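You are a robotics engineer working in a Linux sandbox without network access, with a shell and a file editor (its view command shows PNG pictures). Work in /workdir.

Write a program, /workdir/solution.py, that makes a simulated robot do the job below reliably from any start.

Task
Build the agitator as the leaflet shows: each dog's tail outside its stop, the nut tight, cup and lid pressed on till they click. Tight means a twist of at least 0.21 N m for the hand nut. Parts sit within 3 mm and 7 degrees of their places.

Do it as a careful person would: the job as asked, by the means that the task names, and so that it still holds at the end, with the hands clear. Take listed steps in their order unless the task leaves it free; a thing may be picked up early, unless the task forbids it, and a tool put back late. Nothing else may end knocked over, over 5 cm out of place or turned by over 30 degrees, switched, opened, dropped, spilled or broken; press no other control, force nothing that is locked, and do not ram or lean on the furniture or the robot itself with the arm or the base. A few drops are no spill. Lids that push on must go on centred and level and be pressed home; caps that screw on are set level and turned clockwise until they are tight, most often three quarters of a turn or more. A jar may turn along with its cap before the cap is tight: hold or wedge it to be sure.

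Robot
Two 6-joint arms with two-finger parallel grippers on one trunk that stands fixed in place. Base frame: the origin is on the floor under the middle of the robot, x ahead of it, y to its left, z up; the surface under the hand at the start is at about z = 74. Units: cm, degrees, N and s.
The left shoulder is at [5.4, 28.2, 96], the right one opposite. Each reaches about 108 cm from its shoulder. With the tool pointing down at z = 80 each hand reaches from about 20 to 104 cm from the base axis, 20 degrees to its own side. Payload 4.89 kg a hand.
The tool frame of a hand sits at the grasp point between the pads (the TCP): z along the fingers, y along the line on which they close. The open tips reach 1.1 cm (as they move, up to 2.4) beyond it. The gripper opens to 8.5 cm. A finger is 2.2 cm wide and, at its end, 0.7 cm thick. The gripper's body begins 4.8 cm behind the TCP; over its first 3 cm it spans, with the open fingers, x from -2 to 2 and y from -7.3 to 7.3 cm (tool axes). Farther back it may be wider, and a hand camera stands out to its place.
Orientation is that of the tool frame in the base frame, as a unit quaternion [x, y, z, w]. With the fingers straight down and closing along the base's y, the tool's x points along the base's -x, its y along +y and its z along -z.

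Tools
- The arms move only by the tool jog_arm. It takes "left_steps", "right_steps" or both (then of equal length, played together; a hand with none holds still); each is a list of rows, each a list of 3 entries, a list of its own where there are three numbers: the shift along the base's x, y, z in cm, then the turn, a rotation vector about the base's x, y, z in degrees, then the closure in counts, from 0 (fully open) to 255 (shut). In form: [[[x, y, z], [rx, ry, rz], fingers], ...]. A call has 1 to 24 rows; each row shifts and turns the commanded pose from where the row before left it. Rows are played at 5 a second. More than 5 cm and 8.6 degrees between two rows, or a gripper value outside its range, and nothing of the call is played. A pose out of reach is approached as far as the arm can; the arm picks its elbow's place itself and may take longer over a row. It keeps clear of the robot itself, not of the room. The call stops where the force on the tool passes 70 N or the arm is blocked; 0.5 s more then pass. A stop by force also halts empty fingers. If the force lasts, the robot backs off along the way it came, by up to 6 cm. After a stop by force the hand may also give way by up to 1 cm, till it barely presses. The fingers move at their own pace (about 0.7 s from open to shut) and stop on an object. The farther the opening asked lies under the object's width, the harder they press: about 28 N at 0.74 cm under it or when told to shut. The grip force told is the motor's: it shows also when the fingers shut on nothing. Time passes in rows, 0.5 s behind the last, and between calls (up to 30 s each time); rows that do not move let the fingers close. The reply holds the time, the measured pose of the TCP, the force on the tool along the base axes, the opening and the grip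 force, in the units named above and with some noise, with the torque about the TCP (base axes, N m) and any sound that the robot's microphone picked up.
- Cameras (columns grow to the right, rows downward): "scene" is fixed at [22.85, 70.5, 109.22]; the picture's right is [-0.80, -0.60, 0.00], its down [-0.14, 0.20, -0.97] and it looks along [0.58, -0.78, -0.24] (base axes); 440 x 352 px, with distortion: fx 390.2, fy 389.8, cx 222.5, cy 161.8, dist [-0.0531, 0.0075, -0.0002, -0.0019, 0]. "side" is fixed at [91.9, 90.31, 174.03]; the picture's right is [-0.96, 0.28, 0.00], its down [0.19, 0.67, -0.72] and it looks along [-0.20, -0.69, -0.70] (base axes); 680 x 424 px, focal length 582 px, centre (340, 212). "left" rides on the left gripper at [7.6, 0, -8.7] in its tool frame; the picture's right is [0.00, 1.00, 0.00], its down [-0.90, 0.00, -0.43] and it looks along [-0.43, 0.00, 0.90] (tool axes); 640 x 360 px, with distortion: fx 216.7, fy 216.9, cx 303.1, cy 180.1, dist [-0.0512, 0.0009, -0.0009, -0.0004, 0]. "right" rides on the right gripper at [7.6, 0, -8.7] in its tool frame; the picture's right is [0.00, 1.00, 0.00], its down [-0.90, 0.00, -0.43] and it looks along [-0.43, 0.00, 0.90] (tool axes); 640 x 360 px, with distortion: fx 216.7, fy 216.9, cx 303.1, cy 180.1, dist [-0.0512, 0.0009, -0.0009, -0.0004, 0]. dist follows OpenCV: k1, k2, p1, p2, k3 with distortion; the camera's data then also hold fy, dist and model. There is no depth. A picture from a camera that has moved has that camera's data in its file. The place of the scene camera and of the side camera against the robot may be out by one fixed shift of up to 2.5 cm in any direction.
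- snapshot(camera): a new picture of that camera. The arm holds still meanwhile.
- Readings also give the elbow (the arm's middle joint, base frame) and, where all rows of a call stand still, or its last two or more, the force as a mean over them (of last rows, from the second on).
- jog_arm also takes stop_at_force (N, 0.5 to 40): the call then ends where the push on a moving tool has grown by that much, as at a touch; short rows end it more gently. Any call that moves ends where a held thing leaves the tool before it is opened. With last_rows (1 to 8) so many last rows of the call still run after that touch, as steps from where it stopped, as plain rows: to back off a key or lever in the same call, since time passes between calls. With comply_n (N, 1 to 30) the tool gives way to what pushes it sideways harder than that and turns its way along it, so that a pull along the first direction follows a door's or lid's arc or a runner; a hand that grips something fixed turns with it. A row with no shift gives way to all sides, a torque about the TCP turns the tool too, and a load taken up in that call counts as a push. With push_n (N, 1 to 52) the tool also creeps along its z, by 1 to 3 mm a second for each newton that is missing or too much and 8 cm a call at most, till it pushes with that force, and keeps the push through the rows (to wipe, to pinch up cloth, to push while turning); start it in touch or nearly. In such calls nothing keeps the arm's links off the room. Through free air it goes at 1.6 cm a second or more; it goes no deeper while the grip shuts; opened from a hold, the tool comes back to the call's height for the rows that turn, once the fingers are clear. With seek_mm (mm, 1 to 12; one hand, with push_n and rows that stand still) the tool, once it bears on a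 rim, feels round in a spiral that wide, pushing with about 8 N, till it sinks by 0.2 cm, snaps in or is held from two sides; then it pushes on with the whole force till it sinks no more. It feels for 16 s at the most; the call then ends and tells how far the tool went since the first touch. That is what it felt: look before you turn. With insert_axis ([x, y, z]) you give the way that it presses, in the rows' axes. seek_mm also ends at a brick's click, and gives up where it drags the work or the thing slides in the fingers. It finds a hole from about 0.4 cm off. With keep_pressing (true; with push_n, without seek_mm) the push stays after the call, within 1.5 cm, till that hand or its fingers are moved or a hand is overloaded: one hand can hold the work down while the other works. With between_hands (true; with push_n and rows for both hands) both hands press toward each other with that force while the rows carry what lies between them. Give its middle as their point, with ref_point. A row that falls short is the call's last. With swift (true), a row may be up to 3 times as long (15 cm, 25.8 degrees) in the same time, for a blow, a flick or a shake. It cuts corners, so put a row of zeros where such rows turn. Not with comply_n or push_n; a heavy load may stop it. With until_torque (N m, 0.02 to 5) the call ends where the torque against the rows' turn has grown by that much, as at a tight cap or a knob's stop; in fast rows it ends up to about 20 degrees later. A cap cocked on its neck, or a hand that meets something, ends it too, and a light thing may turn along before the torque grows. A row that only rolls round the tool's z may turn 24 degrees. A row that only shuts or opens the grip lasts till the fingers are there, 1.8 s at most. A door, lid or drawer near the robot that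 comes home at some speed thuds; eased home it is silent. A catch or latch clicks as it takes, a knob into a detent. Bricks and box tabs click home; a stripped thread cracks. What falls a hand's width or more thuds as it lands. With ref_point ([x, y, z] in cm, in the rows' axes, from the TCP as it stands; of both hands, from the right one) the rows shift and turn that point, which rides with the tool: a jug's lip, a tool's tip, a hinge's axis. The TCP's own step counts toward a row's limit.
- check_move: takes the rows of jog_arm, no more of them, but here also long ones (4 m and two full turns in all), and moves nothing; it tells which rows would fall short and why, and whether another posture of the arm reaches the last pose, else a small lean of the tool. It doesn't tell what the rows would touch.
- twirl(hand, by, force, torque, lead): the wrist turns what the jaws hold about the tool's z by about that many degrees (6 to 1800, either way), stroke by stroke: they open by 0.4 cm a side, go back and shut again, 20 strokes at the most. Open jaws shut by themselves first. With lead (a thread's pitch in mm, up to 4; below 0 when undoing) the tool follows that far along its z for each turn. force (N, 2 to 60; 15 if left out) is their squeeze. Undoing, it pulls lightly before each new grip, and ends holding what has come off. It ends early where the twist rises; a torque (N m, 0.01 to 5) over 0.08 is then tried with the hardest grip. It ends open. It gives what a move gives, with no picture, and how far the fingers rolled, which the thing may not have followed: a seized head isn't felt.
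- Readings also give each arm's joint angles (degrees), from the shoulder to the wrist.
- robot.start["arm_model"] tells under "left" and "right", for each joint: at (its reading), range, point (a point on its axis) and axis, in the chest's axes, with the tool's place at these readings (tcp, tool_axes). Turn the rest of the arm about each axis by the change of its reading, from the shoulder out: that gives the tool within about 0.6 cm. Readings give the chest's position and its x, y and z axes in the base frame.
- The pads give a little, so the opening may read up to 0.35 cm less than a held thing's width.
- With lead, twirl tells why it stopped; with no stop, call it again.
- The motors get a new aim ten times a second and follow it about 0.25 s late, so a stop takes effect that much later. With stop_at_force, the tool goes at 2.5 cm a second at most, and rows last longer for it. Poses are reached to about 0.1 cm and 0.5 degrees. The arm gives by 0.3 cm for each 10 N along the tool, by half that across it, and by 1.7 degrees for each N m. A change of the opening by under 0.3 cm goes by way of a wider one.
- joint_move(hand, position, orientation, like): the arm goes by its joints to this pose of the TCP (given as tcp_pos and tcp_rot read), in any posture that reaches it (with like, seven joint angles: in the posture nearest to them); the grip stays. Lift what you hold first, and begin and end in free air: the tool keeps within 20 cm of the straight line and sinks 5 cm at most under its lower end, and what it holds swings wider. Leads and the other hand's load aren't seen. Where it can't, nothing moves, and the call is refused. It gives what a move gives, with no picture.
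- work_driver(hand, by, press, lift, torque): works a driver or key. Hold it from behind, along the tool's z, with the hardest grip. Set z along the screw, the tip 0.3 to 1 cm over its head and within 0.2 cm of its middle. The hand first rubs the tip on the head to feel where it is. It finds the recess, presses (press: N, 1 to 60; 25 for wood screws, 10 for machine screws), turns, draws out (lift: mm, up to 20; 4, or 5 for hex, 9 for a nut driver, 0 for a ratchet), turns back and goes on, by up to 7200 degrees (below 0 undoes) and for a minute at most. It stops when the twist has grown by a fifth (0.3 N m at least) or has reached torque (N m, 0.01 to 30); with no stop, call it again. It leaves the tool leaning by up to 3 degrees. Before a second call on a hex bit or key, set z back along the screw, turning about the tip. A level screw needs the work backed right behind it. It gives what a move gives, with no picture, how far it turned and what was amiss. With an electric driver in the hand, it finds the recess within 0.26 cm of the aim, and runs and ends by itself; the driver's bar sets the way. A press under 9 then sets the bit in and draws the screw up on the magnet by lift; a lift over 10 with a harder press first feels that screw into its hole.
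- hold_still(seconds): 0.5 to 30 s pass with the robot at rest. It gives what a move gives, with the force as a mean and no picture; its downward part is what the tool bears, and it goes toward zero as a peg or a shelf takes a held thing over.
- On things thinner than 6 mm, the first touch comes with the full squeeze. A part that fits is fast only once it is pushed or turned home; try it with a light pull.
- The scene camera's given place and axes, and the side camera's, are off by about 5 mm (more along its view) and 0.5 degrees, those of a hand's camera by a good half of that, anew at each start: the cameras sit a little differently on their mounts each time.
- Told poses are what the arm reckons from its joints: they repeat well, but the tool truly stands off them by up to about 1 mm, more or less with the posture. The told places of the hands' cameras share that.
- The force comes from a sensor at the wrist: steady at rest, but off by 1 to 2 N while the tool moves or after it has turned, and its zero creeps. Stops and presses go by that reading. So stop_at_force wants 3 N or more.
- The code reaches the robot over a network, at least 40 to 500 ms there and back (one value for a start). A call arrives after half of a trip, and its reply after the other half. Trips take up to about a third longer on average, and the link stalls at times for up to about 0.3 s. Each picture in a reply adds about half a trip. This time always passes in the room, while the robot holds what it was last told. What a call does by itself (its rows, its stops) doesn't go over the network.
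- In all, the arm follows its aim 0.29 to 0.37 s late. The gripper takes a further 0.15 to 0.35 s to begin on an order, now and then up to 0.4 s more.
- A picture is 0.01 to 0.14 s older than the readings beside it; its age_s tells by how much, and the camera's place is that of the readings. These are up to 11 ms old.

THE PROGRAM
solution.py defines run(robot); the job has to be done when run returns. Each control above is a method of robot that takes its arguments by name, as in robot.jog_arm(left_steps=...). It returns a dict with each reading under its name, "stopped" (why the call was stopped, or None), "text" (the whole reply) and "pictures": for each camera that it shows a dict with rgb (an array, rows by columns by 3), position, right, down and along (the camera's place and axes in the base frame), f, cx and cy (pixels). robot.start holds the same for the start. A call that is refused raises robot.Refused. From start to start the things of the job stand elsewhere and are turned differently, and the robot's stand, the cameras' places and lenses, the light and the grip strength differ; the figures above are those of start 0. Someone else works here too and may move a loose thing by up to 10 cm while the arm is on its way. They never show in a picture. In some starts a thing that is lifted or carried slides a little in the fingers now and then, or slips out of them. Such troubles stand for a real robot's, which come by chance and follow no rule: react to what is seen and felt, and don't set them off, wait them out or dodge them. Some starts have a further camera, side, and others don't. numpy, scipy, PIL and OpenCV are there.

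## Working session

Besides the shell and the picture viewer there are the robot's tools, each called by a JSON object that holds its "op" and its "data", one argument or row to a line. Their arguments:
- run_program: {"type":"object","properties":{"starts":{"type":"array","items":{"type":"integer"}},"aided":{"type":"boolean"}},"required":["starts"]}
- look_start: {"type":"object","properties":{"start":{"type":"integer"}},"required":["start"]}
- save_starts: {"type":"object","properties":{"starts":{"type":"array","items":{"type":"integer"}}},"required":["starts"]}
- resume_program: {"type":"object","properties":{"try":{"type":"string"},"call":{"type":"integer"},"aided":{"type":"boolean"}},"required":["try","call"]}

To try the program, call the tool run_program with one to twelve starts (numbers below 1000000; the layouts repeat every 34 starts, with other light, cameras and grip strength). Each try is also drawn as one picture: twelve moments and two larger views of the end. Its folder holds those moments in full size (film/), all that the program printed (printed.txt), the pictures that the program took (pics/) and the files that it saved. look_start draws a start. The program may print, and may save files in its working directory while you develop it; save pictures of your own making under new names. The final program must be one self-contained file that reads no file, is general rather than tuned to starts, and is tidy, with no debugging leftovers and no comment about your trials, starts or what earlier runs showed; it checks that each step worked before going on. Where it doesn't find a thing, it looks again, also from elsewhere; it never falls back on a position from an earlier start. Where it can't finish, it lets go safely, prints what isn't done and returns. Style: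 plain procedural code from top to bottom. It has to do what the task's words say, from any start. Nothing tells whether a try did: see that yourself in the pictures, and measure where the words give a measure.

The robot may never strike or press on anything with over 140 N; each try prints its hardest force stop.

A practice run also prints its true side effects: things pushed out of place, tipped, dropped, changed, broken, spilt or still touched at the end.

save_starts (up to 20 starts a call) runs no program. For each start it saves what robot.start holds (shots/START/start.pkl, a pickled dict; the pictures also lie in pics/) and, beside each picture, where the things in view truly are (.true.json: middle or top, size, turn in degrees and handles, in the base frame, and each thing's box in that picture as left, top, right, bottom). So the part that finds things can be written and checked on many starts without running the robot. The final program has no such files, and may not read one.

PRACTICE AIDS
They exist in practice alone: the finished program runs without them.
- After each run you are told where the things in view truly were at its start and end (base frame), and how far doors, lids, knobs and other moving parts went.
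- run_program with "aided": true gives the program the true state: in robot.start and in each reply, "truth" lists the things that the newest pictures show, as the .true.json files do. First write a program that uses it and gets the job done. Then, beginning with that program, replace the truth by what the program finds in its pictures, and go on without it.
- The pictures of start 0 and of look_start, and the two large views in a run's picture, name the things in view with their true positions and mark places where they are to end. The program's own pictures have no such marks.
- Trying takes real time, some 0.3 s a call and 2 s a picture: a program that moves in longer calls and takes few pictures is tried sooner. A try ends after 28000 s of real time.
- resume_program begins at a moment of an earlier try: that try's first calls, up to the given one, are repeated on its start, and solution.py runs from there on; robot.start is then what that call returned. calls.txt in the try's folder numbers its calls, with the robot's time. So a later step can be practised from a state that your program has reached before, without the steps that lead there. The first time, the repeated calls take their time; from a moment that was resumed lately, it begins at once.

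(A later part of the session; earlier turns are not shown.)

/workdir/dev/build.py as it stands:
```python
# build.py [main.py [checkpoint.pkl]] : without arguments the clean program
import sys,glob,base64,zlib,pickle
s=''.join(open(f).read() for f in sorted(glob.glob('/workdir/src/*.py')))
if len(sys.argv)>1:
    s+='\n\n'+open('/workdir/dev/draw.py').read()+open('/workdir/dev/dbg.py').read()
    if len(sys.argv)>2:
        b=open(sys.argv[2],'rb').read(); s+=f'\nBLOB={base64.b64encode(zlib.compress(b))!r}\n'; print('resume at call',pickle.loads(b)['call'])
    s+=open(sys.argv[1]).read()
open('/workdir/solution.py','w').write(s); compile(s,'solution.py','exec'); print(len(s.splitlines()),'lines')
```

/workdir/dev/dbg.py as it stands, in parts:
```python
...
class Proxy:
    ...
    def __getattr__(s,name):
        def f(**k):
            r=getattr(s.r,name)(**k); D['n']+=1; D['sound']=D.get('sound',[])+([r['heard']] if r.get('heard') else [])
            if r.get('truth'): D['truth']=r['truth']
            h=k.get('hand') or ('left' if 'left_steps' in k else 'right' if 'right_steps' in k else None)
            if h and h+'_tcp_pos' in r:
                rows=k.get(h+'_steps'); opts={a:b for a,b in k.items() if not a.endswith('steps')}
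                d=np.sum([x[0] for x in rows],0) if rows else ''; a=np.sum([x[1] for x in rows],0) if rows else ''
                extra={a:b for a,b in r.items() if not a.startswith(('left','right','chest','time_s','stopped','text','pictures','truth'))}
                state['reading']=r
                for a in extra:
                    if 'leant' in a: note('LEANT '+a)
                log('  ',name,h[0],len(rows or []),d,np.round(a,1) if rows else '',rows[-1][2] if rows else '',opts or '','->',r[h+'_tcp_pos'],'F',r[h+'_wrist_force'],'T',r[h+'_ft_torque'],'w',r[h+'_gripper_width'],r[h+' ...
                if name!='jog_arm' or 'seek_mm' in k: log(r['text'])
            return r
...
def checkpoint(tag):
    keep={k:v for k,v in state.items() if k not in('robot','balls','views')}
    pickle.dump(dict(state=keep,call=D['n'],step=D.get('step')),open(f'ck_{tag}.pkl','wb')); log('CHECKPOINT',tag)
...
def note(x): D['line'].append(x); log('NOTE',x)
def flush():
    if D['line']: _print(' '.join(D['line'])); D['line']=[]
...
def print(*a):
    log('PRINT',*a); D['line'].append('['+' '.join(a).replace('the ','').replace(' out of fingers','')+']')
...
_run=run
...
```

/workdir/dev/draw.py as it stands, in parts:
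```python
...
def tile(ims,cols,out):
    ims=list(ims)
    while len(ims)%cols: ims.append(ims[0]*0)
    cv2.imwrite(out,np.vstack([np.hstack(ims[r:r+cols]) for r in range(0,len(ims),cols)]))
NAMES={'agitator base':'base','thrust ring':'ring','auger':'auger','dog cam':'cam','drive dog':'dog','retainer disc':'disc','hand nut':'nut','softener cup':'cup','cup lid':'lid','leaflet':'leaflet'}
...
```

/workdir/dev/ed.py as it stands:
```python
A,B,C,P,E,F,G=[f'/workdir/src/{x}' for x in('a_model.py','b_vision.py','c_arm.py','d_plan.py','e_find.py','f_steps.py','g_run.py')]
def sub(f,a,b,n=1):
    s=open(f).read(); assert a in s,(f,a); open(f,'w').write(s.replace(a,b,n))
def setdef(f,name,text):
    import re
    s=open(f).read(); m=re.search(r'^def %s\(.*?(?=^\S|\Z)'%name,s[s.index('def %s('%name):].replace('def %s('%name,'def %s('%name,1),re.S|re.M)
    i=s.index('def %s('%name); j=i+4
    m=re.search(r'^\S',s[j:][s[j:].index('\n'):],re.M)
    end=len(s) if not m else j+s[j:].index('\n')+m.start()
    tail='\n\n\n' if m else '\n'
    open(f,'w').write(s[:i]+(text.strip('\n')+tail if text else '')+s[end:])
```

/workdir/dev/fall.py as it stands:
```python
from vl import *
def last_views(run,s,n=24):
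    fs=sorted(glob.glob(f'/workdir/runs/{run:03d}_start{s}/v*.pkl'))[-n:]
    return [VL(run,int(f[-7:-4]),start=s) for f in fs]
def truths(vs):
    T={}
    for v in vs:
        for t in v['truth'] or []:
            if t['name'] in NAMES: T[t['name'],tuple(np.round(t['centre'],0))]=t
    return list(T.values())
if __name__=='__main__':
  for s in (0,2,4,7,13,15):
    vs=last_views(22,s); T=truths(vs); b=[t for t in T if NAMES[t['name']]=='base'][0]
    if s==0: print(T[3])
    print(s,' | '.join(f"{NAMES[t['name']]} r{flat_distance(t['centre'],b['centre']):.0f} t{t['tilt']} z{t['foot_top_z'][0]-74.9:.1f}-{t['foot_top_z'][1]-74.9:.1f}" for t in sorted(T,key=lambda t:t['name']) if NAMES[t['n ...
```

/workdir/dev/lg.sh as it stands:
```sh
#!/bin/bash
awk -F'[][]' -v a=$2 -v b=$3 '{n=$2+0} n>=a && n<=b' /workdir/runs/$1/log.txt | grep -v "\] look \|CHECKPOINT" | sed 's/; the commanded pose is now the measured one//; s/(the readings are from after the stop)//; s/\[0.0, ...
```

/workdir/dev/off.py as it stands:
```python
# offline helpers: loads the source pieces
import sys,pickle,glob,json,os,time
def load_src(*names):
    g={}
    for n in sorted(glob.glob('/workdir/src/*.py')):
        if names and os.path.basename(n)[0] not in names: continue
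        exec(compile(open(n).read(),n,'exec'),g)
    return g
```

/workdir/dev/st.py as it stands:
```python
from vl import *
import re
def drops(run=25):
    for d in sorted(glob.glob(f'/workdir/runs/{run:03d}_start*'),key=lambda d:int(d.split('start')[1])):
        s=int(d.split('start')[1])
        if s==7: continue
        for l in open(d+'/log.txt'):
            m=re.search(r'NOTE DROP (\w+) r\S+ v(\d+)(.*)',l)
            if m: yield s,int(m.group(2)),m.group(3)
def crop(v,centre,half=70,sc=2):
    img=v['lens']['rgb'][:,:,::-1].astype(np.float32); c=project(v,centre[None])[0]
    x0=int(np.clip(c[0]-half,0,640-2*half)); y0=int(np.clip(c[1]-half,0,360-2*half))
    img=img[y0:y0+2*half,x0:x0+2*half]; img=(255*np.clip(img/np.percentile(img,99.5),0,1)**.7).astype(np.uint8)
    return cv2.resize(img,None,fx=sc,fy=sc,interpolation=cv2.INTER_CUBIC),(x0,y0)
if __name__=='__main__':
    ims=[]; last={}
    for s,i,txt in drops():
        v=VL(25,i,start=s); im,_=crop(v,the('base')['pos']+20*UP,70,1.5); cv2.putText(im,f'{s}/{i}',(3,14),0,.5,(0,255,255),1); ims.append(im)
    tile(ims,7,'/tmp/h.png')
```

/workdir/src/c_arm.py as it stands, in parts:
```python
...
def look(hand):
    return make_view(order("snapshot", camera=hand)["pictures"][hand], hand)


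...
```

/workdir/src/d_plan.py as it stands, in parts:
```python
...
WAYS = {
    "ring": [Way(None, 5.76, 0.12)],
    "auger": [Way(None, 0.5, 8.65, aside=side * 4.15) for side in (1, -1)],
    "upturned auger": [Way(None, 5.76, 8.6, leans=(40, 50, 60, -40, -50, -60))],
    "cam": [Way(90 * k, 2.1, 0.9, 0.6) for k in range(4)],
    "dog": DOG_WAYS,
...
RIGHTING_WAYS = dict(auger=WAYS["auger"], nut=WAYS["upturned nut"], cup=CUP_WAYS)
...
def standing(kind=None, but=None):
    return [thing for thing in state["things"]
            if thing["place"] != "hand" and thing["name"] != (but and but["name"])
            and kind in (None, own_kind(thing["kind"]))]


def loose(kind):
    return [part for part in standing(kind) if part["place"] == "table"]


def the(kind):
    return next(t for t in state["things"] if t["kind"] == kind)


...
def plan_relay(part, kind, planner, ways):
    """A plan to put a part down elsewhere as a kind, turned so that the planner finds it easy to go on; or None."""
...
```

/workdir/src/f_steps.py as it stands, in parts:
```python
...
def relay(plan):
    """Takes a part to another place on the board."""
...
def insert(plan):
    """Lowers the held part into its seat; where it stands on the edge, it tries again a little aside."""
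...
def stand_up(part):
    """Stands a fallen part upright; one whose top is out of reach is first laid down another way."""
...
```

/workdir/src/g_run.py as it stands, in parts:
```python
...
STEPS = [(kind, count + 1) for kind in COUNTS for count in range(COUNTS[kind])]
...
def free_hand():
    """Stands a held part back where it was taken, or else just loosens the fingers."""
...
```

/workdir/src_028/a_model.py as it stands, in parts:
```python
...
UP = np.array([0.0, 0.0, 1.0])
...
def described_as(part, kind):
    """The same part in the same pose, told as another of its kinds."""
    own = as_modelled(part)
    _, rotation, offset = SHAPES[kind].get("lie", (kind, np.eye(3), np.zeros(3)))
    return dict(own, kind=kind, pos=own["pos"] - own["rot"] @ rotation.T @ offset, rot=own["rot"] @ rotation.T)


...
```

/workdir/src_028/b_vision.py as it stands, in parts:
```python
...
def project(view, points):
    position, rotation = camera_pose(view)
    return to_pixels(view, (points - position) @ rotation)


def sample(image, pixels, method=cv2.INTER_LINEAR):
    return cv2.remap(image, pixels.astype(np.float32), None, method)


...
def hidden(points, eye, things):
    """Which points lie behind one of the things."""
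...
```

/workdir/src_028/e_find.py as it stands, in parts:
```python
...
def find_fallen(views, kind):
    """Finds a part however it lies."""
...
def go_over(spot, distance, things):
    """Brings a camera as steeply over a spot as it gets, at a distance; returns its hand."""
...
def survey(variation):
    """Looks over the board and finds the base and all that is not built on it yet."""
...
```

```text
truly, at the start (base frame, cm): agitator base middle [86.3, -4.4, 86.8], turned -89.0 degrees; thrust ring middle [84.0, 28.6, 75.3], turned 104.0 degrees; auger middle [95.0, 25.2, 79.7], turned 83.0 degrees; dog cam middle [76.9, -24.4, 75.7], turned -54.0 degrees; drive dog middle [83.4, -40.0, 75.8], turned 38.0 degrees; drive dog middle [79.4, -42.9, 75.8], turned -119.0 degrees; drive dog middle [68.9, -41.9, 75.8], turned -80.0 degrees; drive dog middle [94.2, -33.3, 75.8], turned -33.0 degrees; retainer disc middle [72.1, 28.0, 76.0], turned 50.0 degrees; hand nut middle [84.4, 35.9, 75.7], turned 118.0 degrees; softener cup middle [92.7, -24.8, 79.1], turned -89.0 degrees; cup lid middle [93.9, -42.9, 76.1], turned 179.0 degrees
truly, at the end (base frame, cm): agitator base middle [86.4, -4.2, 86.8], turned -90.0 degrees; thrust ring middle [86.4, -4.2, 84.9], turned 55.0 degrees; auger middle [86.4, -4.3, 90.2], turned 65.0 degrees; dog cam middle [86.4, -4.2, 94.7], turned -89.0 degrees; drive dog middle [85.8, -1.6, 95.2], turned 91.0 degrees; drive dog middle [83.8, -4.9, 95.2], turned -174.0 degrees; drive dog middle [89.2, -3.6, 95.2], turned 1.0 degrees; retainer disc middle [86.4, -4.3, 96.4], turned 15.0 degrees; hand nut middle [86.4, -4.2, 98.3], turned 68.0 degrees; softener cup middle [86.4, -4.3, 98.7], turned -76.0 degrees; cup lid middle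 [93.9, -42.9, 76.1], turned 179.0 degrees; agitator kit board middle [94.3, -4.2, 74.9], turned -89.0 degrees; leaflet middle [111.8, -26.4, 88.2], turned -89.0 degrees
opt/tools/robot_link.py", line 74, in <module>
  File "solution.py", line 2021, in run
    else: _run(Proxy(robot))
          ~~~~^^^^^^^^^^^^^^
  File "solution.py", line 1859, in run
    left = build()
  File "solution.py", line 1837, in build
    if not do_step(kind, count):
           ~~~~~~~^^^^^^^^^^^^^
  File "solution.py", line 1961, in g
    r=f(*a,**k)
  File "solution.py", line 1821, in do_step
    mount(kind)
    ~~~~~^^^^^^
  File "solution.py", line 1641, in mount
    insert(plan)
    ~~~~~~^^^^^^
  File "solution.py", line 1961, in g
    r=f(*a,**k)
  File "solution.py", line 1961, in g
    r=f(*a,**k)
  File "solution.py", line 1534, in insert
    lower(hand, part, RELEASE[kind] - 0.5, 0.1, 4)
    ~~~~~^^^^^^^^^^^^^^^^^^^^^^^^^^^^^^^^^^^^^^^^^
  File "solution.py", line 1961, in g
    r=f(*a,**k)
  File "solution.py", line 1496, in lower
    return shift(hand, (height - height_of(part)) * UP, stride, stop_at_force=force)
  File "solution.py", line 633, in shift
    return play(hand, [(np.array(vector) / count, np.zeros(3))] * count, **options)
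  File "solution.py", line 600, in play
    reply = order("jog_arm", **{hand + "_steps": rows[first:first + 24]}, **options)
  File "solution.py", line 570, in order
    reply = getattr(state["robot"], name)(**arguments)
  File "solution.py", line 1917, in f
    log('  ',name,h[0],len(rows or []),d,np.round(a,1) if rows else '',rows[-1][2] if rows else '',opts or '','->',r[h+'_tcp_pos'],'F',r[h+'_wrist_force'],'T',r[h+'_ft_torque'],'w',r[h+'_gripper_width'],r[h+'_gripper_force'],('STOP '+r['stopped']) if r['stopped'] else '',extra or '')
                                         ~~~~~~~~^^^^^
    return _wrapfunc(a, 'round', decimals=decimals, out=out)
    return _wrapit(obj, method, *args, **kwds)
    result = getattr(arr, method)(*args, **kwds)
numpy._core._exceptions._UFuncNoLoopError: ufunc 'multiply' did not contain a loop with signature matching types (dtype('<U5'), dtype('float64')) -> None

start 146: the program crashed; ended at 1241 s after 509 calls; force stops 0; side effects: agit cup is still touched; picture: runs/030_start146/film.png
truly, at the start (base frame, cm): agitator base middle [81.1, -5.3, 86.8], turned -93.0 degrees; thrust ring middle [72.4, 31.3, 75.3], turned -50.0 degrees; auger middle [94.1, 15.0, 79.7], turned 120.0 degrees; dog cam middle [67.8, -24.9, 75.7], turned 16.0 degrees; drive dog middle [61.4, -38.9, 75.8], turned 88.0 degrees; drive dog middle [78.9, -25.0, 75.8], turned 166.0 degrees; drive dog middle [83.8, -36.3, 75.8], turned -149.0 degrees; drive dog middle [83.0, -47.7, 75.8], turned 176.0 degrees; retainer disc middle [92.1, 27.5, 76.0], turned 71.0 degrees; hand nut middle [75.3, 21.3, 75.7], turned 180.0 degrees; softener cup middle [87.4, -28.2, 79.1], turned 5.0 degrees; cup lid middle [73.7, -40.8, 76.1], turned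 1.0 degrees
truly, at the end (base frame, cm): agitator base middle [81.0, -5.2, 86.8], turned -95.0 degrees; thrust ring middle [81.0, -5.3, 84.8], turned -70.0 degrees; auger middle [81.0, -5.3, 90.1], turned 104.0 degrees; dog cam middle [81.0, -5.3, 94.7], turned -2.0 degrees; drive dog middle [83.8, -4.9, 95.2], turned -6.0 degrees; drive dog middle [80.5, -2.6, 95.2], turned 87.0 degrees; drive dog middle [78.3, -5.7, 95.2], turned 178.0 degrees; retainer disc middle [81.0, -5.2, 96.4], turned 52.0 degrees; hand nut middle [81.0, -5.2, 98.3], turned 156.0 degrees; softener cup middle [81.0, -5.3, 98.7], turned 20.0 degrees; cup lid middle [73.7, -40.8, 76.1], turned 1.0 degrees; agitator kit board middle [89.1, -5.8, 74.9], turned -93.0 degrees; leaflet middle [104.8, -29.3, 88.2], turned -93.0 degrees
opt/tools/robot_link.py", line 74, in <module>
  File "solution.py", line 2021, in run
    else: _run(Proxy(robot))
          ~~~~^^^^^^^^^^^^^^
  File "solution.py", line 1859, in run
    left = build()
  File "solution.py", line 1837, in build
    if not do_step(kind, count):
           ~~~~~~~^^^^^^^^^^^^^
  File "solution.py", line 1961, in g
    r=f(*a,**k)
  File "solution.py", line 1821, in do_step
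    mount(kind)
    ~~~~~^^^^^^
  File "solution.py", line 1641, in mount
    insert(plan)
    ~~~~~~^^^^^^
  File "solution.py", line 1961, in g
    r=f(*a,**k)
  File "solution.py", line 1961, in g
    r=f(*a,**k)
  File "solution.py", line 1534, in insert
    lower(hand, part, RELEASE[kind] - 0.5, 0.1, 4)
    ~~~~~^^^^^^^^^^^^^^^^^^^^^^^^^^^^^^^^^^^^^^^^^
  File "solution.py", line 1961, in g
    r=f(*a,**k)
  File "solution.py", line 1496, in lower
    return shift(hand, (height - height_of(part)) * UP, stride, stop_at_force=force)
  File "solution.py", line 633, in shift
    return play(hand, [(np.array(vector) / count, np.zeros(3))] * count, **options)
  File "solution.py", line 600, in play
    reply = order("jog_arm", **{hand + "_steps": rows[first:first + 24]}, **options)
  File "solution.py", line 570, in order
    reply = getattr(state["robot"], name)(**arguments)
  File "solution.py", line 1917, in f
    log('  ',name,h[0],len(rows or []),d,np.round(a,1) if rows else '',rows[-1][2] if rows else '',opts or '','->',r[h+'_tcp_pos'],'F',r[h+'_wrist_force'],'T',r[h+'_ft_torque'],'w',r[h+'_gripper_width'],r[h+'_gripper_force'],('STOP '+r['stopped']) if r['stopped'] else '',extra or '')
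                                         ~~~~~~~~^^^^^
    return _wrapfunc(a, 'round', decimals=decimals, out=out)
    return _wrapit(obj, method, *args, **kwds)
    result = getattr(arr, method)(*args, **kwds)
numpy._core._exceptions._UFuncNoLoopError: ufunc 'multiply' did not contain a loop with signature matching types (dtype('<U5'), dtype('float64')) -> None

start 147: the program crashed; ended at 292 s after 136 calls; force stops 0; side effects: none; picture: runs/030_start147/film.png
truly, at the start (base frame, cm): agitator base middle [78.1, -1.0, 86.8], turned -89.0 degrees; thrust ring middle [83.0, 33.9, 75.3], turned 47.0 degrees; auger middle [88.9, 21.0, 79.7], turned -11.0 degrees; dog cam middle [64.4, -21.0, 75.7], turned 83.0 degrees; drive dog middle [60.7, 2.7, 75.8], turned -173.0 degrees; drive dog middle [92.1, -34.5, 75.8], turned -179.0 degrees; drive dog middle [86.9, -35.4, 75.8], turned 165.0 degrees; drive dog middle [68.7, -40.9, 75.8], turned 169.0 degrees; retainer disc middle [64.9, 32.0, 76.0], turned 171.0 degrees; hand nut middle [73.4, 40.6, 75.7], turned 98.0 degrees; softener cup middle [84.4, -26.1, 79.1], turned 90.0 degrees; cup lid middle [76.1, -41.6, 76.1], turned -86.0 degrees
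truly, at the end (base frame, cm): agitator base middle [78.1, -1.0, 86.8], turned -89.0 degrees; thrust ring middle [78.1, -1.0, 84.8], turned 25.0 degrees; auger middle [78.1, -1.0, 90.1], turned -24.0 degrees; dog cam middle [78.1, -1.0, 94.7], turned 93.0 degrees; drive dog middle [77.4, 1.8, 95.2], turned 91.0 degrees; drive dog middle [92.1, -34.5, 75.8], turned -179.0 degrees; drive dog middle [86.9, -35.4, 75.8], turned 165.0 degrees; drive dog middle [86.1, -11.7, 75.2], turned 50.0 degrees; retainer disc middle [64.9, 32.0, 76.0], turned 171.0 degrees; hand nut middle [73.4, 40.6, 75.7], turned 98.0 degrees; softener cup middle [84.4, -26.1, 79.1], turned 90.0 degrees; cup lid middle [76.1, -41.6, 76.1], turned -86.0 degrees; agitator kit board middle [86.1, -0.9, 74.9], turned -89.0 degrees; leaflet middle [103.5, -23.1, 88.2], turned -89.0 degrees
unpy>", line 203, in _run_module_as_main
  File "<frozen runpy>", line 88, in _run_code
  File "solution.py", line 2021, in run
    else: _run(Proxy(robot))
          ~~~~^^^^^^^^^^^^^^
  File "solution.py", line 1859, in run
    left = build()
  File "solution.py", line 1837, in build
    if not do_step(kind, count):
           ~~~~~~~^^^^^^^^^^^^^
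  File "solution.py", line 1961, in g
    r=f(*a,**k)
  File "solution.py", line 1821, in do_step
    mount(kind)
    ~~~~~^^^^^^
  File "solution.py", line 1640, in mount
    bring(plan)
    ~~~~~^^^^^^
  File "solution.py", line 1503, in bring
    carry(*grasp_pose(plan["way"], plan["lean"], spot, plan["put"]))
    ~~~~~^^^^^^^^^^^^^^^^^^^^^^^^^^^^^^^^^^^^^^^^^^^^^^^^^^^^^^^^^^^
  File "solution.py", line 1448, in carry
    move(hand, poses + [(position, rotation)])
    ~~~~^^^^^^^^^^^^^^^^^^^^^^^^^^^^^^^^^^^^^^
  File "solution.py", line 626, in move
    stopped = play(hand, [(p1 - p0, turn_vector(r1 @ r0.T)) for (p0, r0), (p1, r1) in zip(path, path[1:])])
  File "solution.py", line 600, in play
    reply = order("jog_arm", **{hand + "_steps": rows[first:first + 24]}, **options)
  File "solution.py", line 570, in order
    reply = getattr(state["robot"], name)(**arguments)
  File "solution.py", line 1917, in f
    log('  ',name,h[0],len(rows or []),d,np.round(a,1) if rows else '',rows[-1][2] if rows else '',opts or '','->',r[h+'_tcp_pos'],'F',r[h+'_wrist_force'],'T',r[h+'_ft_torque'],'w',r[h+'_gripper_width'],r[h+'_gripper_force'],('STOP '+r['stopped']) if r['stopped'] else '',extra or '')
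                                         ~~~~~~~~^^^^^
    return _wrapfunc(a, 'round', decimals=decimals, out=out)
    return _wrapit(obj, method, *args, **kwds)
    result = getattr(arr, method)(*args, **kwds)
numpy._core._exceptions._UFuncNoLoopError: ufunc 'multiply' did not contain a loop with signature matching types (dtype('<U5'), dtype('float64')) -> None
```

```bash
cd /workdir && python - <<'EOF'
import sys; sys.path.insert(0,'dev')
from ed import *
sub('/workdir/dev/dbg.py','''                for a in extra:
                    if 'leant' in a: note('LEANT '+a)''','''                for key in extra:
                    if 'leant' in key: note('LEANT '+key)''')
EOF
for d in runs/030_start*; do echo "$(basename $d): $(head -1 $d/printed.txt | cut -c1-900)"; done
```

```text
030_start136: | 0:ring S0@4 t-0.14 r40/24 | end 42 115s ['thud']
030_start137: | 0:ring S0@4 t-0.08 l40/24 x1 -0.41 m0.52 | 55:auger l25/8 x1 -0.01 m0.79 | 76:cam r20/8 x1 -0.01 m0.45 | 98:dog r20p/24 x1 -0.14 m0.58 | 131:dog r30/45 x1 -0.10 m0.58 | 151:dog r30/47 x1 -0.10 m0.63 | 172:dog r0/28R [dog: dog is not where it was] S1@177 r0/28R l20p/24 x1 -0.05 m0.48 crook2.3 | 243:disc l20/6 x1 +0.05 m0.61 | 263:nut l15/6 x1 +0.06 m0.42 t-0.03 grip 41.2 strokes 28 0.40,0.32,0.40,0.26 | 436:cup r20/7 x1 -0.00 m0.77 | end 459 942s ['snap']
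030_start138: | 0:ring S0@4 t-0.11 l40/24 x1 -0.45 m0.44 | 55:auger l20/6 x1 -0.04 m0.79 | 74:cam r0/2 x1 -0.01 m0.47 | 94:dog r5p/19 x1 -0.01 m0.61 | 126:dog r5p/20 x1 -0.10 m0.57 | 146:dog r10p/20 x1 -0.12 m0.53 | 164:dog r20p/24 x1 -0.09 m0.55 crook2.0 | 184:disc l15/5 x1 +0.02 m0.61 | 207:nut l15/5 x1 +0.13 m0.49 t-0.03 grip 31.0 strokes 28 0.40,0.32,0.40,0.26 | 375:cup r0/1 | end 391 906s ['snap']
030_start139: | 0:ring S0@4 t-0.04 l40/24 x1 -0.53 m0.50 | 54:auger l20/6 x1 +0.01 m0.78 | 78:cam r10/5 x1 -0.04 m0.42 | 99:dog r5p/20 [dog: dog does not go on] S1@192 r5p/19 x1 -0.20 m0.52 | 254:dog r15p/22 x1 -0.15 m0.58 | 272:dog r20p/25 [dog: dog has turned in fingers] S1@285 r20p/25 x1 -0.12 m0.54 | 337:dog r-20p/27 x1 -0.05 m0.57 crook2.7 | 358:disc l10/5 x1 -0.03 m0.56 | 381:nut l10/3 x1 +0.02 m0.39 t-0.06 grip 41.4 strokes 28 0.32,0.32,0.40,0.26 | 539:cup r15/5 | end 557 1136s ['snap']
030_start140: | 0:ring S0@4 t-0.07 l40/24 x1 -0.51 m0.51 | 55:auger l20/6 x1 +0.02 m0.79 | 75:cam r15/6 x1 -0.01 m0.45 | 93:dog l15p/20 x4 -0.17 m0.58 | 139:dog r10p/21 x4 -0.27 m0.65 | 173:dog r15p/22 x4 -0.15 m0.53 | 202:dog r-10p/25 x1 -0.13 m0.69 crook2.4 | 226:disc l10/3 x1 +0.07 m0.61 | 247:nut l10/3 x2 +0.03 m0.43 t-0.05 grip 44.9 strokes 28 0.40,0.32,0.40,0.26 | 417:cup r15/5 | end 435 778s ['snap']
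030_start141: | 0:ring S0@4 t-0.15 l40/27 x3 -0.48 m0.55 | 62:auger r35/17 x1 +0.10 m0.71 | 83:cam r10/4 x1 +0.03 m0.53 | 101:dog r5p/19 x1 -0.16 m0.63 | 131:dog r5p/19 x1 -0.08 m0.63 | 150:dog r10p/19 x2 -0.05 m0.54 | 176:dog r15p/38 x1 -0.10 m0.52 crook3.3 | 198:disc r5/2 x1 +0.01 m0.54 | 218:nut l30/13 x1 +0.11 m0.59 t-0.02 grip 34.9 strokes 28 0.40,0.32,0.40,0.26 | 388:cup r5/3 | end 403 833s ['snap']
030_start142: | 0:ring S0@4 t-0.09 r40/24 x1 -0.48 m0.51 | 55:auger l30/15 [auger: auger slipped] S1@65 F:auger0.74 l30/15 x1 -0.04 m0.77 | 110:cam r15/5 x2 -0.02 m0.49 | 132:dog r10p/24 x1 -0.11 m0.55 | 165:dog r-20p/25 x1 -0.05 m0.51 | 185:dog r25/29 x1 -0.08 m0.54 | 208:dog r20p/37 [dog: dog is not where it was] S1@213 r20p/36 x1 -0.11 m0.50 crook1.6 | 266:disc l25/12 x1 -0.01 m0.58 | 288:nut l25/10 x1 +0.14 m0.48 t-0.02 grip 26.7 strokes 28 0.40,0.32,0.40,0.26 | 464:cup r20/6 | end 479 977s ['snap']
030_start143: | 0:ring S0@4 t-0.10 l40/25 x4 -0.46 m0.47 | 73:auger l25/8 x1 -0.09 m0.77 | 94:cam r15/6 x1 +0.01 m0.43 | 115:dog r15p/23 x1 -0.11 m0.53 | 145:dog r20p/25 x1 -0.12 m0.56 | 167:dog l20p/25 x4 -0.10 m0.56 | 203:dog r20p/25 x4 -0.12 m0.50 crook2.6 | 240:disc l20/6 x1 -0.04 m0.58 | 263:nut l20/8 x4 +0.07 m0.46 t-0.03 grip 38.0 strokes 28 0.40,0.32,0.40,0.26 | 450:cup r20/6 | end 464 934s ['snap']
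030_start144: | 0:ring S0@4 t-0.09 l40/25 x1 -0.60 m0.48 | 55:auger l35/17 x1 -0.01 m0.71 | 76:cam r15/5 | end 86 182s ['thud']
030_start145: | 0:ring S0@4 t-0.08 l40/25 x1 -0.43 m0.57 | 55:auger l30/12 x1 -0.03 m0.80 | 74:cam r20/8 x1 +0.01 m0.53 | 93:dog r10p/27 x1 -0.06 m0.62 | 125:dog r20p/28 x1 -0.07 m0.61 | 145:dog r20p/38 x4 -0.11 m0.52 | 176:dog r20/38R r20p/25 x1 -0.15 m0.65 crook2.3 | 209:disc l25/9 x1 +0.02 m0.63 | 229:nut l25/9 x1 +0.11 m0.46 t-0.03 grip 41.7 strokes 28 0.40,0.32,0.40,0.26 | 399:cup r20/6 | end 413 909s ['snap']
030_start146: | 0:ring S0@4 t-0.14 l40/24 x1 -0.45 m0.52 | 54:auger l30/12 [auger: auger is not where it was] S1@59 F:auger0.76 l25/8 x1 -0.07 m0.77 | 107:cam r10/4 x1 +0.01 m0.53 | 126:dog r5p/19 [dog: dog slipped] S1@147 r5p/18 [dog: dog has turned in fingers] S2@200 r5p/18 x1 -0.21 m0.60 | 257:dog r20p/25 x4 -0.19 m0.62 | 289:dog r25p/25 x1 -0.14 m0.65 | 307:dog r15/39 x1 -0.10 m0.67 crook3.4 | 327:disc l20/6 x1 +0.03 m0.59 | 349:nut l15/6 x1 +0.11 m0.41 t-0.01 grip 21.5 strokes 28 0.40,0.32,0.40,0.26 | 495:cup r10/3 | end 509 1241s ['snap']
030_start147: | 0:ring S0@4 t-0.13 l40/24 x1 -0.40 m0.48 | 56:auger l20/6 x1 -0.06 m0.79 | 75:cam r5/3 x1 -0.01 m0.40 | 95:dog l5p/24 x1 -0.06 m0.59 | 124:dog r-20p/27 | end 136 292s ['thud']
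```

```bash
cd /workdir && dev/lg.sh 030_start139 108 135 190 | grep -v NOTE | head -60; grep "REL" runs/030_start1*/log.txt | grep " dog " | sed 's/runs.030_start//; s/.log.txt:\[[^]]*\] REL//' | awk '$6>1'
```

```text
[108  230.6]    r 21 [-3.66,-19.8,-0.02] [-0.2,-0.1,-56.1] 176  -> [74.26,-36.28,79.0] F [0.7,0.1,0.3] T [-0.01,0.09,0.01] w 2.68 0.0  
[109  230.6] IDENT 036 dog 0.64 [68.63,-35.3,74.86] 71 up [0.0,0.0,1.0]  err [0.07,0.08,-0.04] 1.5 tilt 0
[109  230.6] HOLE 036 0 [68.63,-35.3,74.86] 71.5 ratio 0.8799999952316284
[109  230.6] PLAN {'cost': np.float64(19.98444460251667),'hand': 'right','way': Way(heading=90,width=2.38,low=1.1,gap=1.2,ahead=0,aside=0.59,effort=15,leans=(0,5,10,15,20,25,30,35,40,-10,-20
[110  237.7]    r 19 [0.0,15.16,5.48] [3.1,-14.3,42.2] 147  -> [74.29,-21.06,84.49] F [-0.4,0.2,0.1] T [-0.04,-0.08,0.0] w 3.55 0.0  
[111  237.7] fit 037 dog table by [0.0,-0.02,-0.0] [0.0,0.0,0.1] at [73.99,-20.61,74.86] [0.0,0.0] -56.5 agree [0.89,66.0]  err [-0.13,0.03,-0.04] 0.5 tilt 0
[112  239.1]    r 1 [-0.03,-0.08,-3.81] [0.3,0.1,-0.2] 147  -> [74.28,-21.17,80.67] F [-0.3,0.0,0.3] T [-0.01,-0.06,-0.02] w 3.55 0.0  
[113  239.1] fit 038 dog table by [0.02,0.01,-0.03] [0.0,0.0,-0.0] at [74.01,-20.6,74.83] [0.0,0.0] -56.5 agree [0.82,66.0]  err [-0.11,0.04,-0.07] 0.5 tilt 0
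[113  239.1] GRIP {'cost': np.float64(19.98444460251667),'hand': 'right','way': Way(heading=90,width=2.38,low=1.1,gap=1.2,ahead=0,aside=0.59,effort=15,leans=(0,5,10,15,20,25,30,35,40,-10,-20
[114  241.8]    r 8 [0.0,0.0,-2.22] 0 147 sf6 -> [74.26,-21.15,78.43] F [-0.3,0.0,0.1] T [-0.01,-0.04,0.01] w 3.55 0.0  
[115  243.5]    r 2 0 0 255  -> [74.26,-21.15,78.44] F [-0.4,-0.8,0.3] T [0.11,-0.07,0.0] w 2.36 41.6  
[116  244.9]    r 3 [0.0,0.0,1.0] 0 255  -> [74.25,-21.16,79.39] F [0.0,-0.1,-0.8] T [0.01,-0.01,-0.02] w 2.36 41.6  
[117  249.2]    r 17 [3.89,19.93,24.4] [-0.1,0.0,-51.1] 255  -> [78.16,-1.23,103.81] F [1.2,0.2,-0.4] T [-0.02,0.18,0.03] w 2.36 41.3  
[118  249.2] fit 039 base table by [0.03,-0.01,0.01] 0 at [81.0,-0.47,74.88] [0.0,0.0] 4.9 agree [0.6,494.0]  err [0.0,0.03,-0.02] -0.1 tilt 0
[118  249.2] fit 039 cam built by [-0.06,-0.03,-0.01] [0.0,0.0,0.2] at [80.94,-0.5,93.91] [0.0,0.0] 5.2 agree [0.53,167.0]  err [0.04,-0.0,0.01] 0.2 tilt 0
[118  249.2] fit 039 dog hand by [0.11,0.03,0.01] [-0.1,-0.1,0.2] at [78.54,-0.67,100.21] [-0.3,-0.2] -107.2 agree [0.73,38.0]  err [0.03,0.04,-0.09] -0.2 tilt 0
[119  250.8]    r 1 [-0.19,-0.07,-0.0] [0.3,0.2,-0.6] 255  -> [77.96,-1.28,103.79] F [1.3,0.5,0.1] T [-0.06,0.2,0.02] w 2.36 41.6  
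[120  253.4]    r 9 [0.0,0.0,-4.16] 0 255 sf6 -> [77.94,-1.28,99.6] F [0.1,-0.3,0.5] T [0.04,0.02,0.02] w 2.32 41.6  
[121  253.4] fit 040 base table by [-0.01,0.02,0.02] 0 at [80.99,-0.46,74.88] [0.0,0.0] 4.9 agree [0.62,386.0]  err [-0.01,0.04,-0.02] -0.1 tilt 0
[121  253.4] fit 040 cam built by [-0.0,0.0,-0.0] [0.0,0.0,0.9] at [80.92,-0.48,93.91] [0.0,0.0] 6.0 agree [0.53,91.0]  err [0.02,0.02,0.01] 1.0 tilt 0
[121  253.4] fit 040 dog hand by [0.03,0.04,0.0] [0.0,-0.2,0.1] at [78.22,-0.69,95.99] [0.2,0.1] -107.8 agree [0.2,38.0]  err [-0.1,0.12,0.19] -18.8 tilt 9
[122  255.1]    r 1 [0.12,-0.05,-0.06] [-0.2,-0.1,0.8] 255  -> [78.09,-1.33,99.6] F [-0.4,0.1,0.0] T [-0.02,-0.07,0.01] w 2.32 41.4  
[123  259.3]    r 16 [0.0,0.0,-1.52] 0 255 sf5 -> [78.11,-1.3,98.44] F [0.8,-0.1,1.3] T [0.02,0.09,-0.01] w 2.32 42.0 STOP row 16 (right hand): the force on the tool changed by as much as wa
[124  260.4]    r 1 [0.0,0.0,1.1] 0 255  -> [78.09,-1.36,99.5] F [0.4,0.3,-0.4] T [-0.05,0.05,-0.02] w 2.32 41.8  
[125  261.4]    r 1 [-0.07,0.08,0.04] [-0.2,-0.1,0.3] 255  -> [78.01,-1.28,99.61] F [0.4,0.0,-0.4] T [0.0,0.04,-0.02] w 2.32 41.9  
[126  265.1]    r 16 [0.0,0.0,-1.52] 0 255 sf5 -> [78.06,-1.29,98.43] F [0.8,-0.2,1.6] T [-0.02,-0.06,0.01] w 2.32 41.9 STOP row 15 (right hand): the force on the tool changed by as much as 
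[127  266.1]    r 1 [0.0,0.0,1.11] 0 255  -> [77.93,-1.25,99.57] F [0.1,-0.4,-0.2] T [0.05,0.0,0.0] w 2.32 41.7  
[128  267.1]    r 1 [0.11,-0.15,-0.03] [0.1,0.2,-0.2] 255  -> [78.15,-1.44,99.48] F [-0.2,-0.3,0.3] T [0.04,-0.04,0.0] w 2.32 41.6  
[129  268.4]    r 1 [-0.08,0.02,0.04] [0.1,0.1,-0.2] 255  -> [78.04,-1.38,99.55] F [0.3,-0.1,0.1] T [0.02,0.04,-0.01] w 2.32 41.9  
[130  272.1]    r 15 [0.0,0.0,-1.46] 0 255 sf5 -> [78.08,-1.39,98.47] F [0.3,0.3,1.3] T [0.01,-0.04,0.02] w 2.32 41.2 STOP row 15 (right hand): the force on the tool changed by as much as wa
[131  273.1]    r 1 [0.0,0.0,1.07] 0 255  -> [78.02,-1.43,99.54] F [-0.4,0.2,-0.3] T [-0.02,-0.06,0.0] w 2.32 41.2  
[132  274.1]    r 1 [0.12,0.15,-0.0] [0.2,-0.3,0.4] 255  -> [78.11,-1.23,99.54] F [0.0,-0.3,-0.2] T [0.03,-0.02,0.0] w 2.32 41.9  
[133  275.1]    r 1 [0.02,-0.03,-0.0] [-0.0,0.1,-0.2] 255  -> [78.19,-1.31,99.58] F [-0.5,-0.5,0.1] T [0.07,-0.08,0.01] w 2.32 41.9  
[134  276.2]    r 1 [-0.03,0.02,-0.03] [-0.0,0.1,-0.2] 255  -> [78.13,-1.24,99.56] F [-0.4,0.2,0.2] T [-0.02,-0.06,0.01] w 2.32 42.5  
[135  279.9]    r 15 [0.0,0.0,-1.47] 0 255 sf5 -> [78.1,-1.26,98.46] F [-0.5,-0.1,1.7] T [-0.03,-0.04,0.01] w 2.32 41.3 STOP row 15 (right hand): the force on the tool changed by as much as 
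140 dog l15p/20 -90 tries 4 hand frame [0.1, 0.12] part frame [0.07, -0.27]
140 dog r10p/21 90 tries 4 hand frame [0.11, 0.12] part frame [-0.11, 0.15]
140 dog r15p/22 -90 tries 4 hand frame [0.13, 0.11] part frame [0.16, -0.14]
141 dog r10p/19 -90 tries 2 hand frame [0.03, 0.05] part frame [0.04, -0.22]
143 dog l20p/25 -90 tries 4 hand frame [0.08, 0.07] part frame [-0.04, -0.0]
143 dog r20p/25 -90 tries 4 hand frame [0.07, 0.1] part frame [0.13, -0.16]
145 dog r20p/38 -90 tries 4 hand frame [0.06, 0.08] part frame [0.02, -0.05]
146 dog r20p/25 -90 tries 4 hand frame [0.17, 0.1] part frame [0.11, -0.27]
```

```bash
cd /workdir && grep -h "fit [0-9]* dog hand" runs/024_start*/log.txt runs/028_start*/log.txt runs/030_start*/log.txt | sed 's/.*agree \[//; s/\]  err \[/ /; s/[],]//g' | awk '{a=$1; y=$6<0?-$6:$6; bad=(y>5||$8>3); h[int(a*10)" "bad]++} END{for(k in h) print k,h[k]}' | sort -n; grep "dog hand" runs/024_start*/log.txt runs/028_start*/log.txt runs/030_start*/log.txt | sed 's/runs.//; s/.log.txt:/ /; s/fit.*agree \[//; s/\]  err \[/ /; s/[][,]//g' | awk '{y=$9<0?-$9:$9; if (y>5||$11>3||$4<0.3) print}' | head -30
```

```text
1 1 1
2 1 4
3 0 1
3 1 1
4 0 9
5 0 28
6 0 66
7 0 93
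8 0 57
9 0 16
024_start114 193  441.5 0.35 40.0 -0.19 0.04 0.04 -9.6 tilt 9
024_start114 196  446.8 0.27 39.0 -0.18 0.08 -0.04 -9.4 tilt 9
030_start139 121  253.4 0.2 38.0 -0.1 0.12 0.19 -18.8 tilt 9
030_start139 137  280.9 0.22 38.0 -0.04 0.02 0.3 -19.1 tilt 9
030_start139 158  312.4 0.28 38.0 -0.02 -0.01 0.19 -19.9 tilt 8
030_start139 174  337.0 0.19 38.0 -0.09 0.1 0.17 -19.6 tilt 8
```

```bash
cd /workdir/dev && python fall.py | tail -6; cat vl.py; cat draw.py | head -40; cat t44.py 2>/dev/null | head -30
```

```text
0 auger r25 t91 z-1.9-10.9 | auger r25 t90 z-1.7-10.6 | lid r12 t176 z-0.4-3.0 | cam r16 t0 z0.0-1.6 | dog r15 t76 z-0.9-2.0 | dog r11 t90 z-0.4-1.5 | dog r18 t180 z0.0-1.8 | dog r14 t0 z0.0-1.8 | dog r12 t90 z-0.4-1.5 | nut r13 t180 z0.0-1.6 | disc r15 t0 z0.0-2.2 | cup r34 t90 z-1.1-10.6 | ring r19 t0 z0.0-0.9
2 auger r24 t76 z-2.0-10.7 | lid r19 t0 z0.0-2.4 | cam r15 t0 z0.0-1.6 | dog r16 t90 z-0.9-1.6 | dog r13 t90 z-0.3-1.5 | dog r12 t90 z-0.3-1.5 | dog r18 t90 z-0.2-2.5 | nut r12 t2 z0.0-1.7 | disc r15 t0 z0.0-2.2 | cup r29 t90 z-0.7-10.2 | ring r12 t7 z-0.2-1.7
4 auger r40 t180 z0.0-9.7 | lid r20 t179 z-0.1-2.5 | cam r16 t0 z0.0-1.6 | dog r12 t87 z-0.5-2.0 | dog r20 t180 z0.0-1.8 | dog r12 t90 z-0.3-1.5 | dog r14 t90 z-0.9-1.6 | nut r7 t174 z0.7-2.7 | disc r13 t0 z0.0-2.2 | cup r22 t90 z-1.4-10.9 | ring r15 t0 z0.0-0.9
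7 auger r17 t1 z0.0-9.8 | lid r30 t180 z0.0-2.4 | cam r17 t0 z0.0-1.6 | dog r16 t90 z-0.9-1.6 | dog r19 t0 z0.0-1.8 | dog r14 t180 z0.0-1.8 | dog r35 t90 z-0.9-1.6 | nut r18 t180 z0.0-1.6 | disc r21 t173 z-0.4-2.8 | cup r28 t90 z-1.7-11.2 | ring r11 t9 z-0.2-1.9
13 auger r25 t75 z-1.9-10.6 | lid r10 t13 z-0.5-4.8 | cam r15 t0 z0.0-1.6 | dog r28 t0 z0.0-1.8 | dog r19 t180 z0.0-1.8 | dog r27 t90 z-0.3-1.5 | dog r33 t0 z0.0-1.8 | nut r12 t0 z0.0-1.6 | disc r13 t9 z-0.5-2.9 | cup r18 t7 z-0.2-9.8 | ring r16 t0 z0.0-0.9
15 auger r30 t88 z-2.2-11.1 | lid r14 t44 z-1.0-8.5 | cam r16 t0 z0.0-1.6 | dog r14 t90 z-0.9-1.6 | dog r15 t90 z-0.9-1.6 | dog r33 t0 z0.0-1.8 | dog r18 t90 z-0.9-1.6 | nut r15 t0 z0.0-1.6 | disc r14 t18 z-1.1-3.8 | cup r23 t0 z0.0-8.5 | ring r10 t8 z0.1-2.0
# loads saved views for offline work
import sys; sys.path.insert(0,'/workdir/dev')
from off import *
G=load_src(); exec(open('/workdir/dev/draw.py').read(),G); globals().update(G)
def VL(run,i,setstate=True,start=''):
    d=pickle.load(open(sorted(glob.glob(f'/workdir/runs/{run:03d}_start{start}' if start!='' else f'/workdir/runs/{run:03d}_*'))[0]+f'/v{i:03d}.pkl','rb'))
    if setstate:
        state.update(d['state'])
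        for k,t in enumerate(state['things']): t.setdefault('name',100+k)
    h=d['hand']; state['reading']={h+'_tcp_pos':d['tool'][0],h+'_tcp_rot':Rotation.from_matrix(d['tool'][1]).as_quat(),h+'_gripper_width':d['width']}
    v=make_view(d['pic'],h); v['truth']=d['truth']; v['id']=f'{run}/{i}'; return v
def desc(t): return f"{t['kind']} {t['pos'].round(2)} tilt {turn_vector(t['rot']@turn_z(-yaw_of(t['rot'])))[:2].round(1)} yaw {yaw_of(t['rot']):.1f}"
def draw_view(view,groups,half=None,sc=3,mask=True,text=''):
    img=view['lens']['rgb'][:,:,::-1].astype(np.float32)
    us=[project(view,visible_edges(view,g)[0]) for g in groups]
    allu=np.vstack(us+[np.zeros((0,2))])
    x0,y0,w,h=0,0,640,360
    if half and len(allu):
        c=(allu.max(0)+allu.min(0))/2; x0=int(np.clip(c[0]-half,0,640-2*half)); y0=int(np.clip(c[1]-half,0,360-2*half)); w=h=2*half
    elif half: w=h=2*half
    img=img[y0:y0+h,x0:x0+w]; img=(255*np.clip(img/np.percentile(img,99.5),0,1)**.7).astype(np.uint8)
    img=cv2.resize(img,None,fx=sc,fy=sc,interpolation=cv2.INTER_CUBIC)
    if mask:
        m=cv2.resize(view['free'][y0:y0+h,x0:x0+w].astype(np.uint8),None,fx=sc,fy=sc,interpolation=cv2.INTER_NEAREST)
        cv2.drawContours(img,cv2.findContours(m,cv2.RETR_LIST,cv2.CHAIN_APPROX_SIMPLE)[0],-1,(0,160,160),1)
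    for k,u in enumerate(us):
        for a in (u-[x0,y0]+.5)*sc-.5: cv2.circle(img,(int(round(a[0])),int(round(a[1]))),1,[(0,0,255),(0,255,0),(255,0,255)][k%3],-1)
    cv2.putText(img,text,(3,14),0,0.5,(0,255,255),1)
    return img
def tile(ims,cols,out):
    ims=list(ims)
    while len(ims)%cols: ims.append(ims[0]*0)
    cv2.imwrite(out,np.vstack([np.hstack(ims[r:r+cols]) for r in range(0,len(ims),cols)]))
NAMES={'agitator base':'base','thrust ring':'ring','auger':'auger','dog cam':'cam','drive dog':'dog','retainer disc':'disc','hand nut':'nut','softener cup':'cup','cup lid':'lid','leaflet':'leaflet'}
def from_truth(t):
    k=NAMES.get(t['name'])
    if not k: return None
    p=np.array([*t['centre'][:2],t['foot_top_z'][0]]); y=t['yaw']
    if k=='dog': p=p+turn_z(y)@[-.17,-.57,0]; y+=67
    if k=='leaflet': y+=90; p=p+turn_z(y)@[-9.65,0,0]
    return dict(new_thing(k,p,y),tilt=t['tilt'])
from st import *
ims=[]
for n,(s,i,txt) in enumerate(drops()):
    if n%2!=int(sys.argv[1]): continue
    state.update(pickle.load(open(f'/workdir/runs/025_start{s}/ck_cam1.pkl','rb'))['state']); state['balls']={}
    v=VL(25,i,start=s); outline=find_stray(v)
    if outline is None or len(outline)*(.3*CELL)**2>6: continue
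    t0=time.time()
    middle = outline.mean(0)
    dog = new_thing("stray dog", [*middle[:2], the("base")["pos"][2] + SEAT["dog"]])
    places = {key: (spot, range(0, 360, 45), np.eye(3)) for key, spot in enumerate(free_spots(dog, 3.0))}
    plan = cheapest(plan_grasps(dog, places, stray_ways(outline - middle,1)).values())
    im,(x0,y0)=crop(v,the('base')['pos']+20*UP,70,1.5)
    if plan:
        p,r=grasp_of(plan); w=plan['way']; W=w.width+w.gap
        for sg in (1,-1):
            q=p+np.array([(x,sg*y,fingertip(W)) for x,y in ((-1.1,W/2),(1.1,W/2),(1.1,W/2+.72),(-1.1,W/2+.72))])@r.T
            cv2.polylines(im,[((project(v,q)-[x0,y0]+.5)*1.5).astype(np.int32)],True,(255,0,0),1)
        t=f"w{w.width:.1f} z{w.low:.1f} l{plan['lean']} c{plan['cost']:.0f}"
    else: t='NONE'
    cv2.putText(im,f'{s}/{i} {time.time()-t0:.0f}s',(3,14),0,.5,(0,0,255),1); cv2.putText(im,t,(3,204),0,.5,(0,0,255),1); ims.append(im)
tile(ims,7,f'/tmp/h{sys.argv[1]}.png')
```

```bash
cd /workdir/dev && cat > t46.py <<'EOF'
from fall import *
ims=[]
for s,kind in ((0,'lid'),(4,'lid'),(7,'lid'),(7,'disc'),(0,'nut'),(7,'nut')):
    vs=last_views(22,s); t=[t for t in truths(vs) if NAMES[t['name']]==kind][0]; c=np.array(t['centre'])
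    good=[]
    for v in vs:
        u=project(v,c[None])[0]
        if 50<u[0]<590 and 50<u[1]<310 and sample(v['free'],u[None,None])[0,0]>.9 and not hidden(c[None],v['pos'],[the('base')])[0]:
            d=v['pos']-c; good.append((d[2]/np.linalg.norm(d),v,u))
    good.sort(key=lambda g:g[0])
    for g in (good[0],good[len(good)//2],good[-1]):
        h=18 if kind=='nut' else 45
        x,y=g[2].astype(int); im=g[1]['lens']['rgb'][y-h:y+h,x-h:x+h,::-1].astype(np.float32)
        im=(255*np.clip(im/np.percentile(im,99.5),0,1)**.8).astype(np.uint8)
        im=cv2.resize(im,(200,200),interpolation=cv2.INTER_CUBIC); cv2.putText(im,f'{s} {kind}',(3,14),0,.5,(0,255,255),1); ims.append(im)
tile(ims,6,'/tmp/up.png')
EOF
python t46.py
```

```text
(no output)
```

View /tmp/up.png

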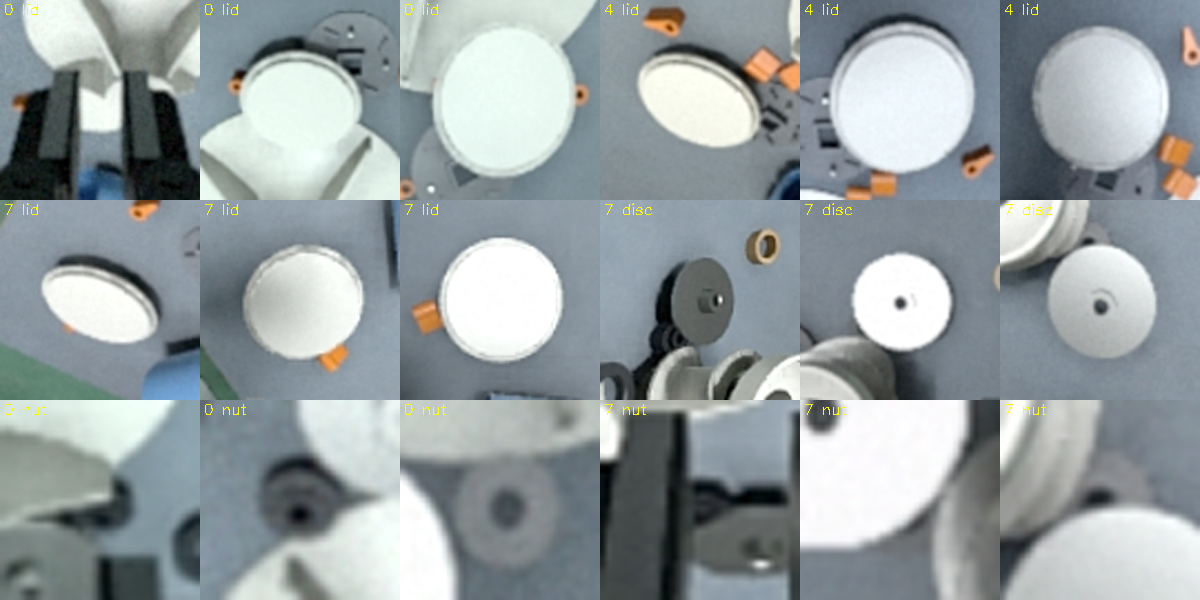

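```bash
cd /workdir && cat > dev/x8.py <<'EOF'
import random
def true_of(kind,views):
    return ','.join({f"t{t['tilt']}" for v in views for t in v['truth'] or [] if NAMES.get(t['name'])==kind})
def anywhere(parts): return dict(cost=random.uniform(0,30))
def lay(kind,final):
    part=loose(kind)[0]
    relay(plan_relay(part,'lying '+kind,anywhere,RIGHTING_WAYS[kind]))
    if final.startswith('up'):
        part.update(described_as(part,final))
        relay(plan_relay(part,final,anywhere,WAYS[final]))
def close(kind):
    part=loose(kind)[0]
    v=look(go_over(part['pos']+1.5*UP,12,standing()))
    note(f"close v{v['id']} "+true_of(kind,[v]))
def run(robot):
    random.seed(int(robot.start['left_tcp_pos'][0]*100))
    STEPS[:]=STEPS[:2]
    try:
        D['truth']=robot.start.get('truth'); _run(Proxy(robot))
        for kind,final in CASES:
            note(f"| {D['n']}:{final}")
            try:
                if final!=kind: lay(kind,final)
                if kind=='nut': close(kind)
            except Trouble as t: print(str(t))
            for attempt in range(1,5):
                try:
                    free_hand(); views=survey(attempt); find_fallen(views,kind); note(f"v{views[-1]['id']} true "+true_of(kind,views))
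                    if not loose(kind): continue
                    if loose(kind)[0]['kind']==kind: break
                    checkpoint(f"{final.replace(' ','_')}{attempt}"); stand_up(loose(kind)[0]); note('STOOD')
                except Trouble as t: print(str(t))
            flush()
    finally: flush()
CASES=[('nut','lying nut'),('nut','upturned nut'),('cup','lying cup'),('cup','upturned cup')]
EOF
python dev/build.py dev/x8.py
```

```text
2058 lines
```

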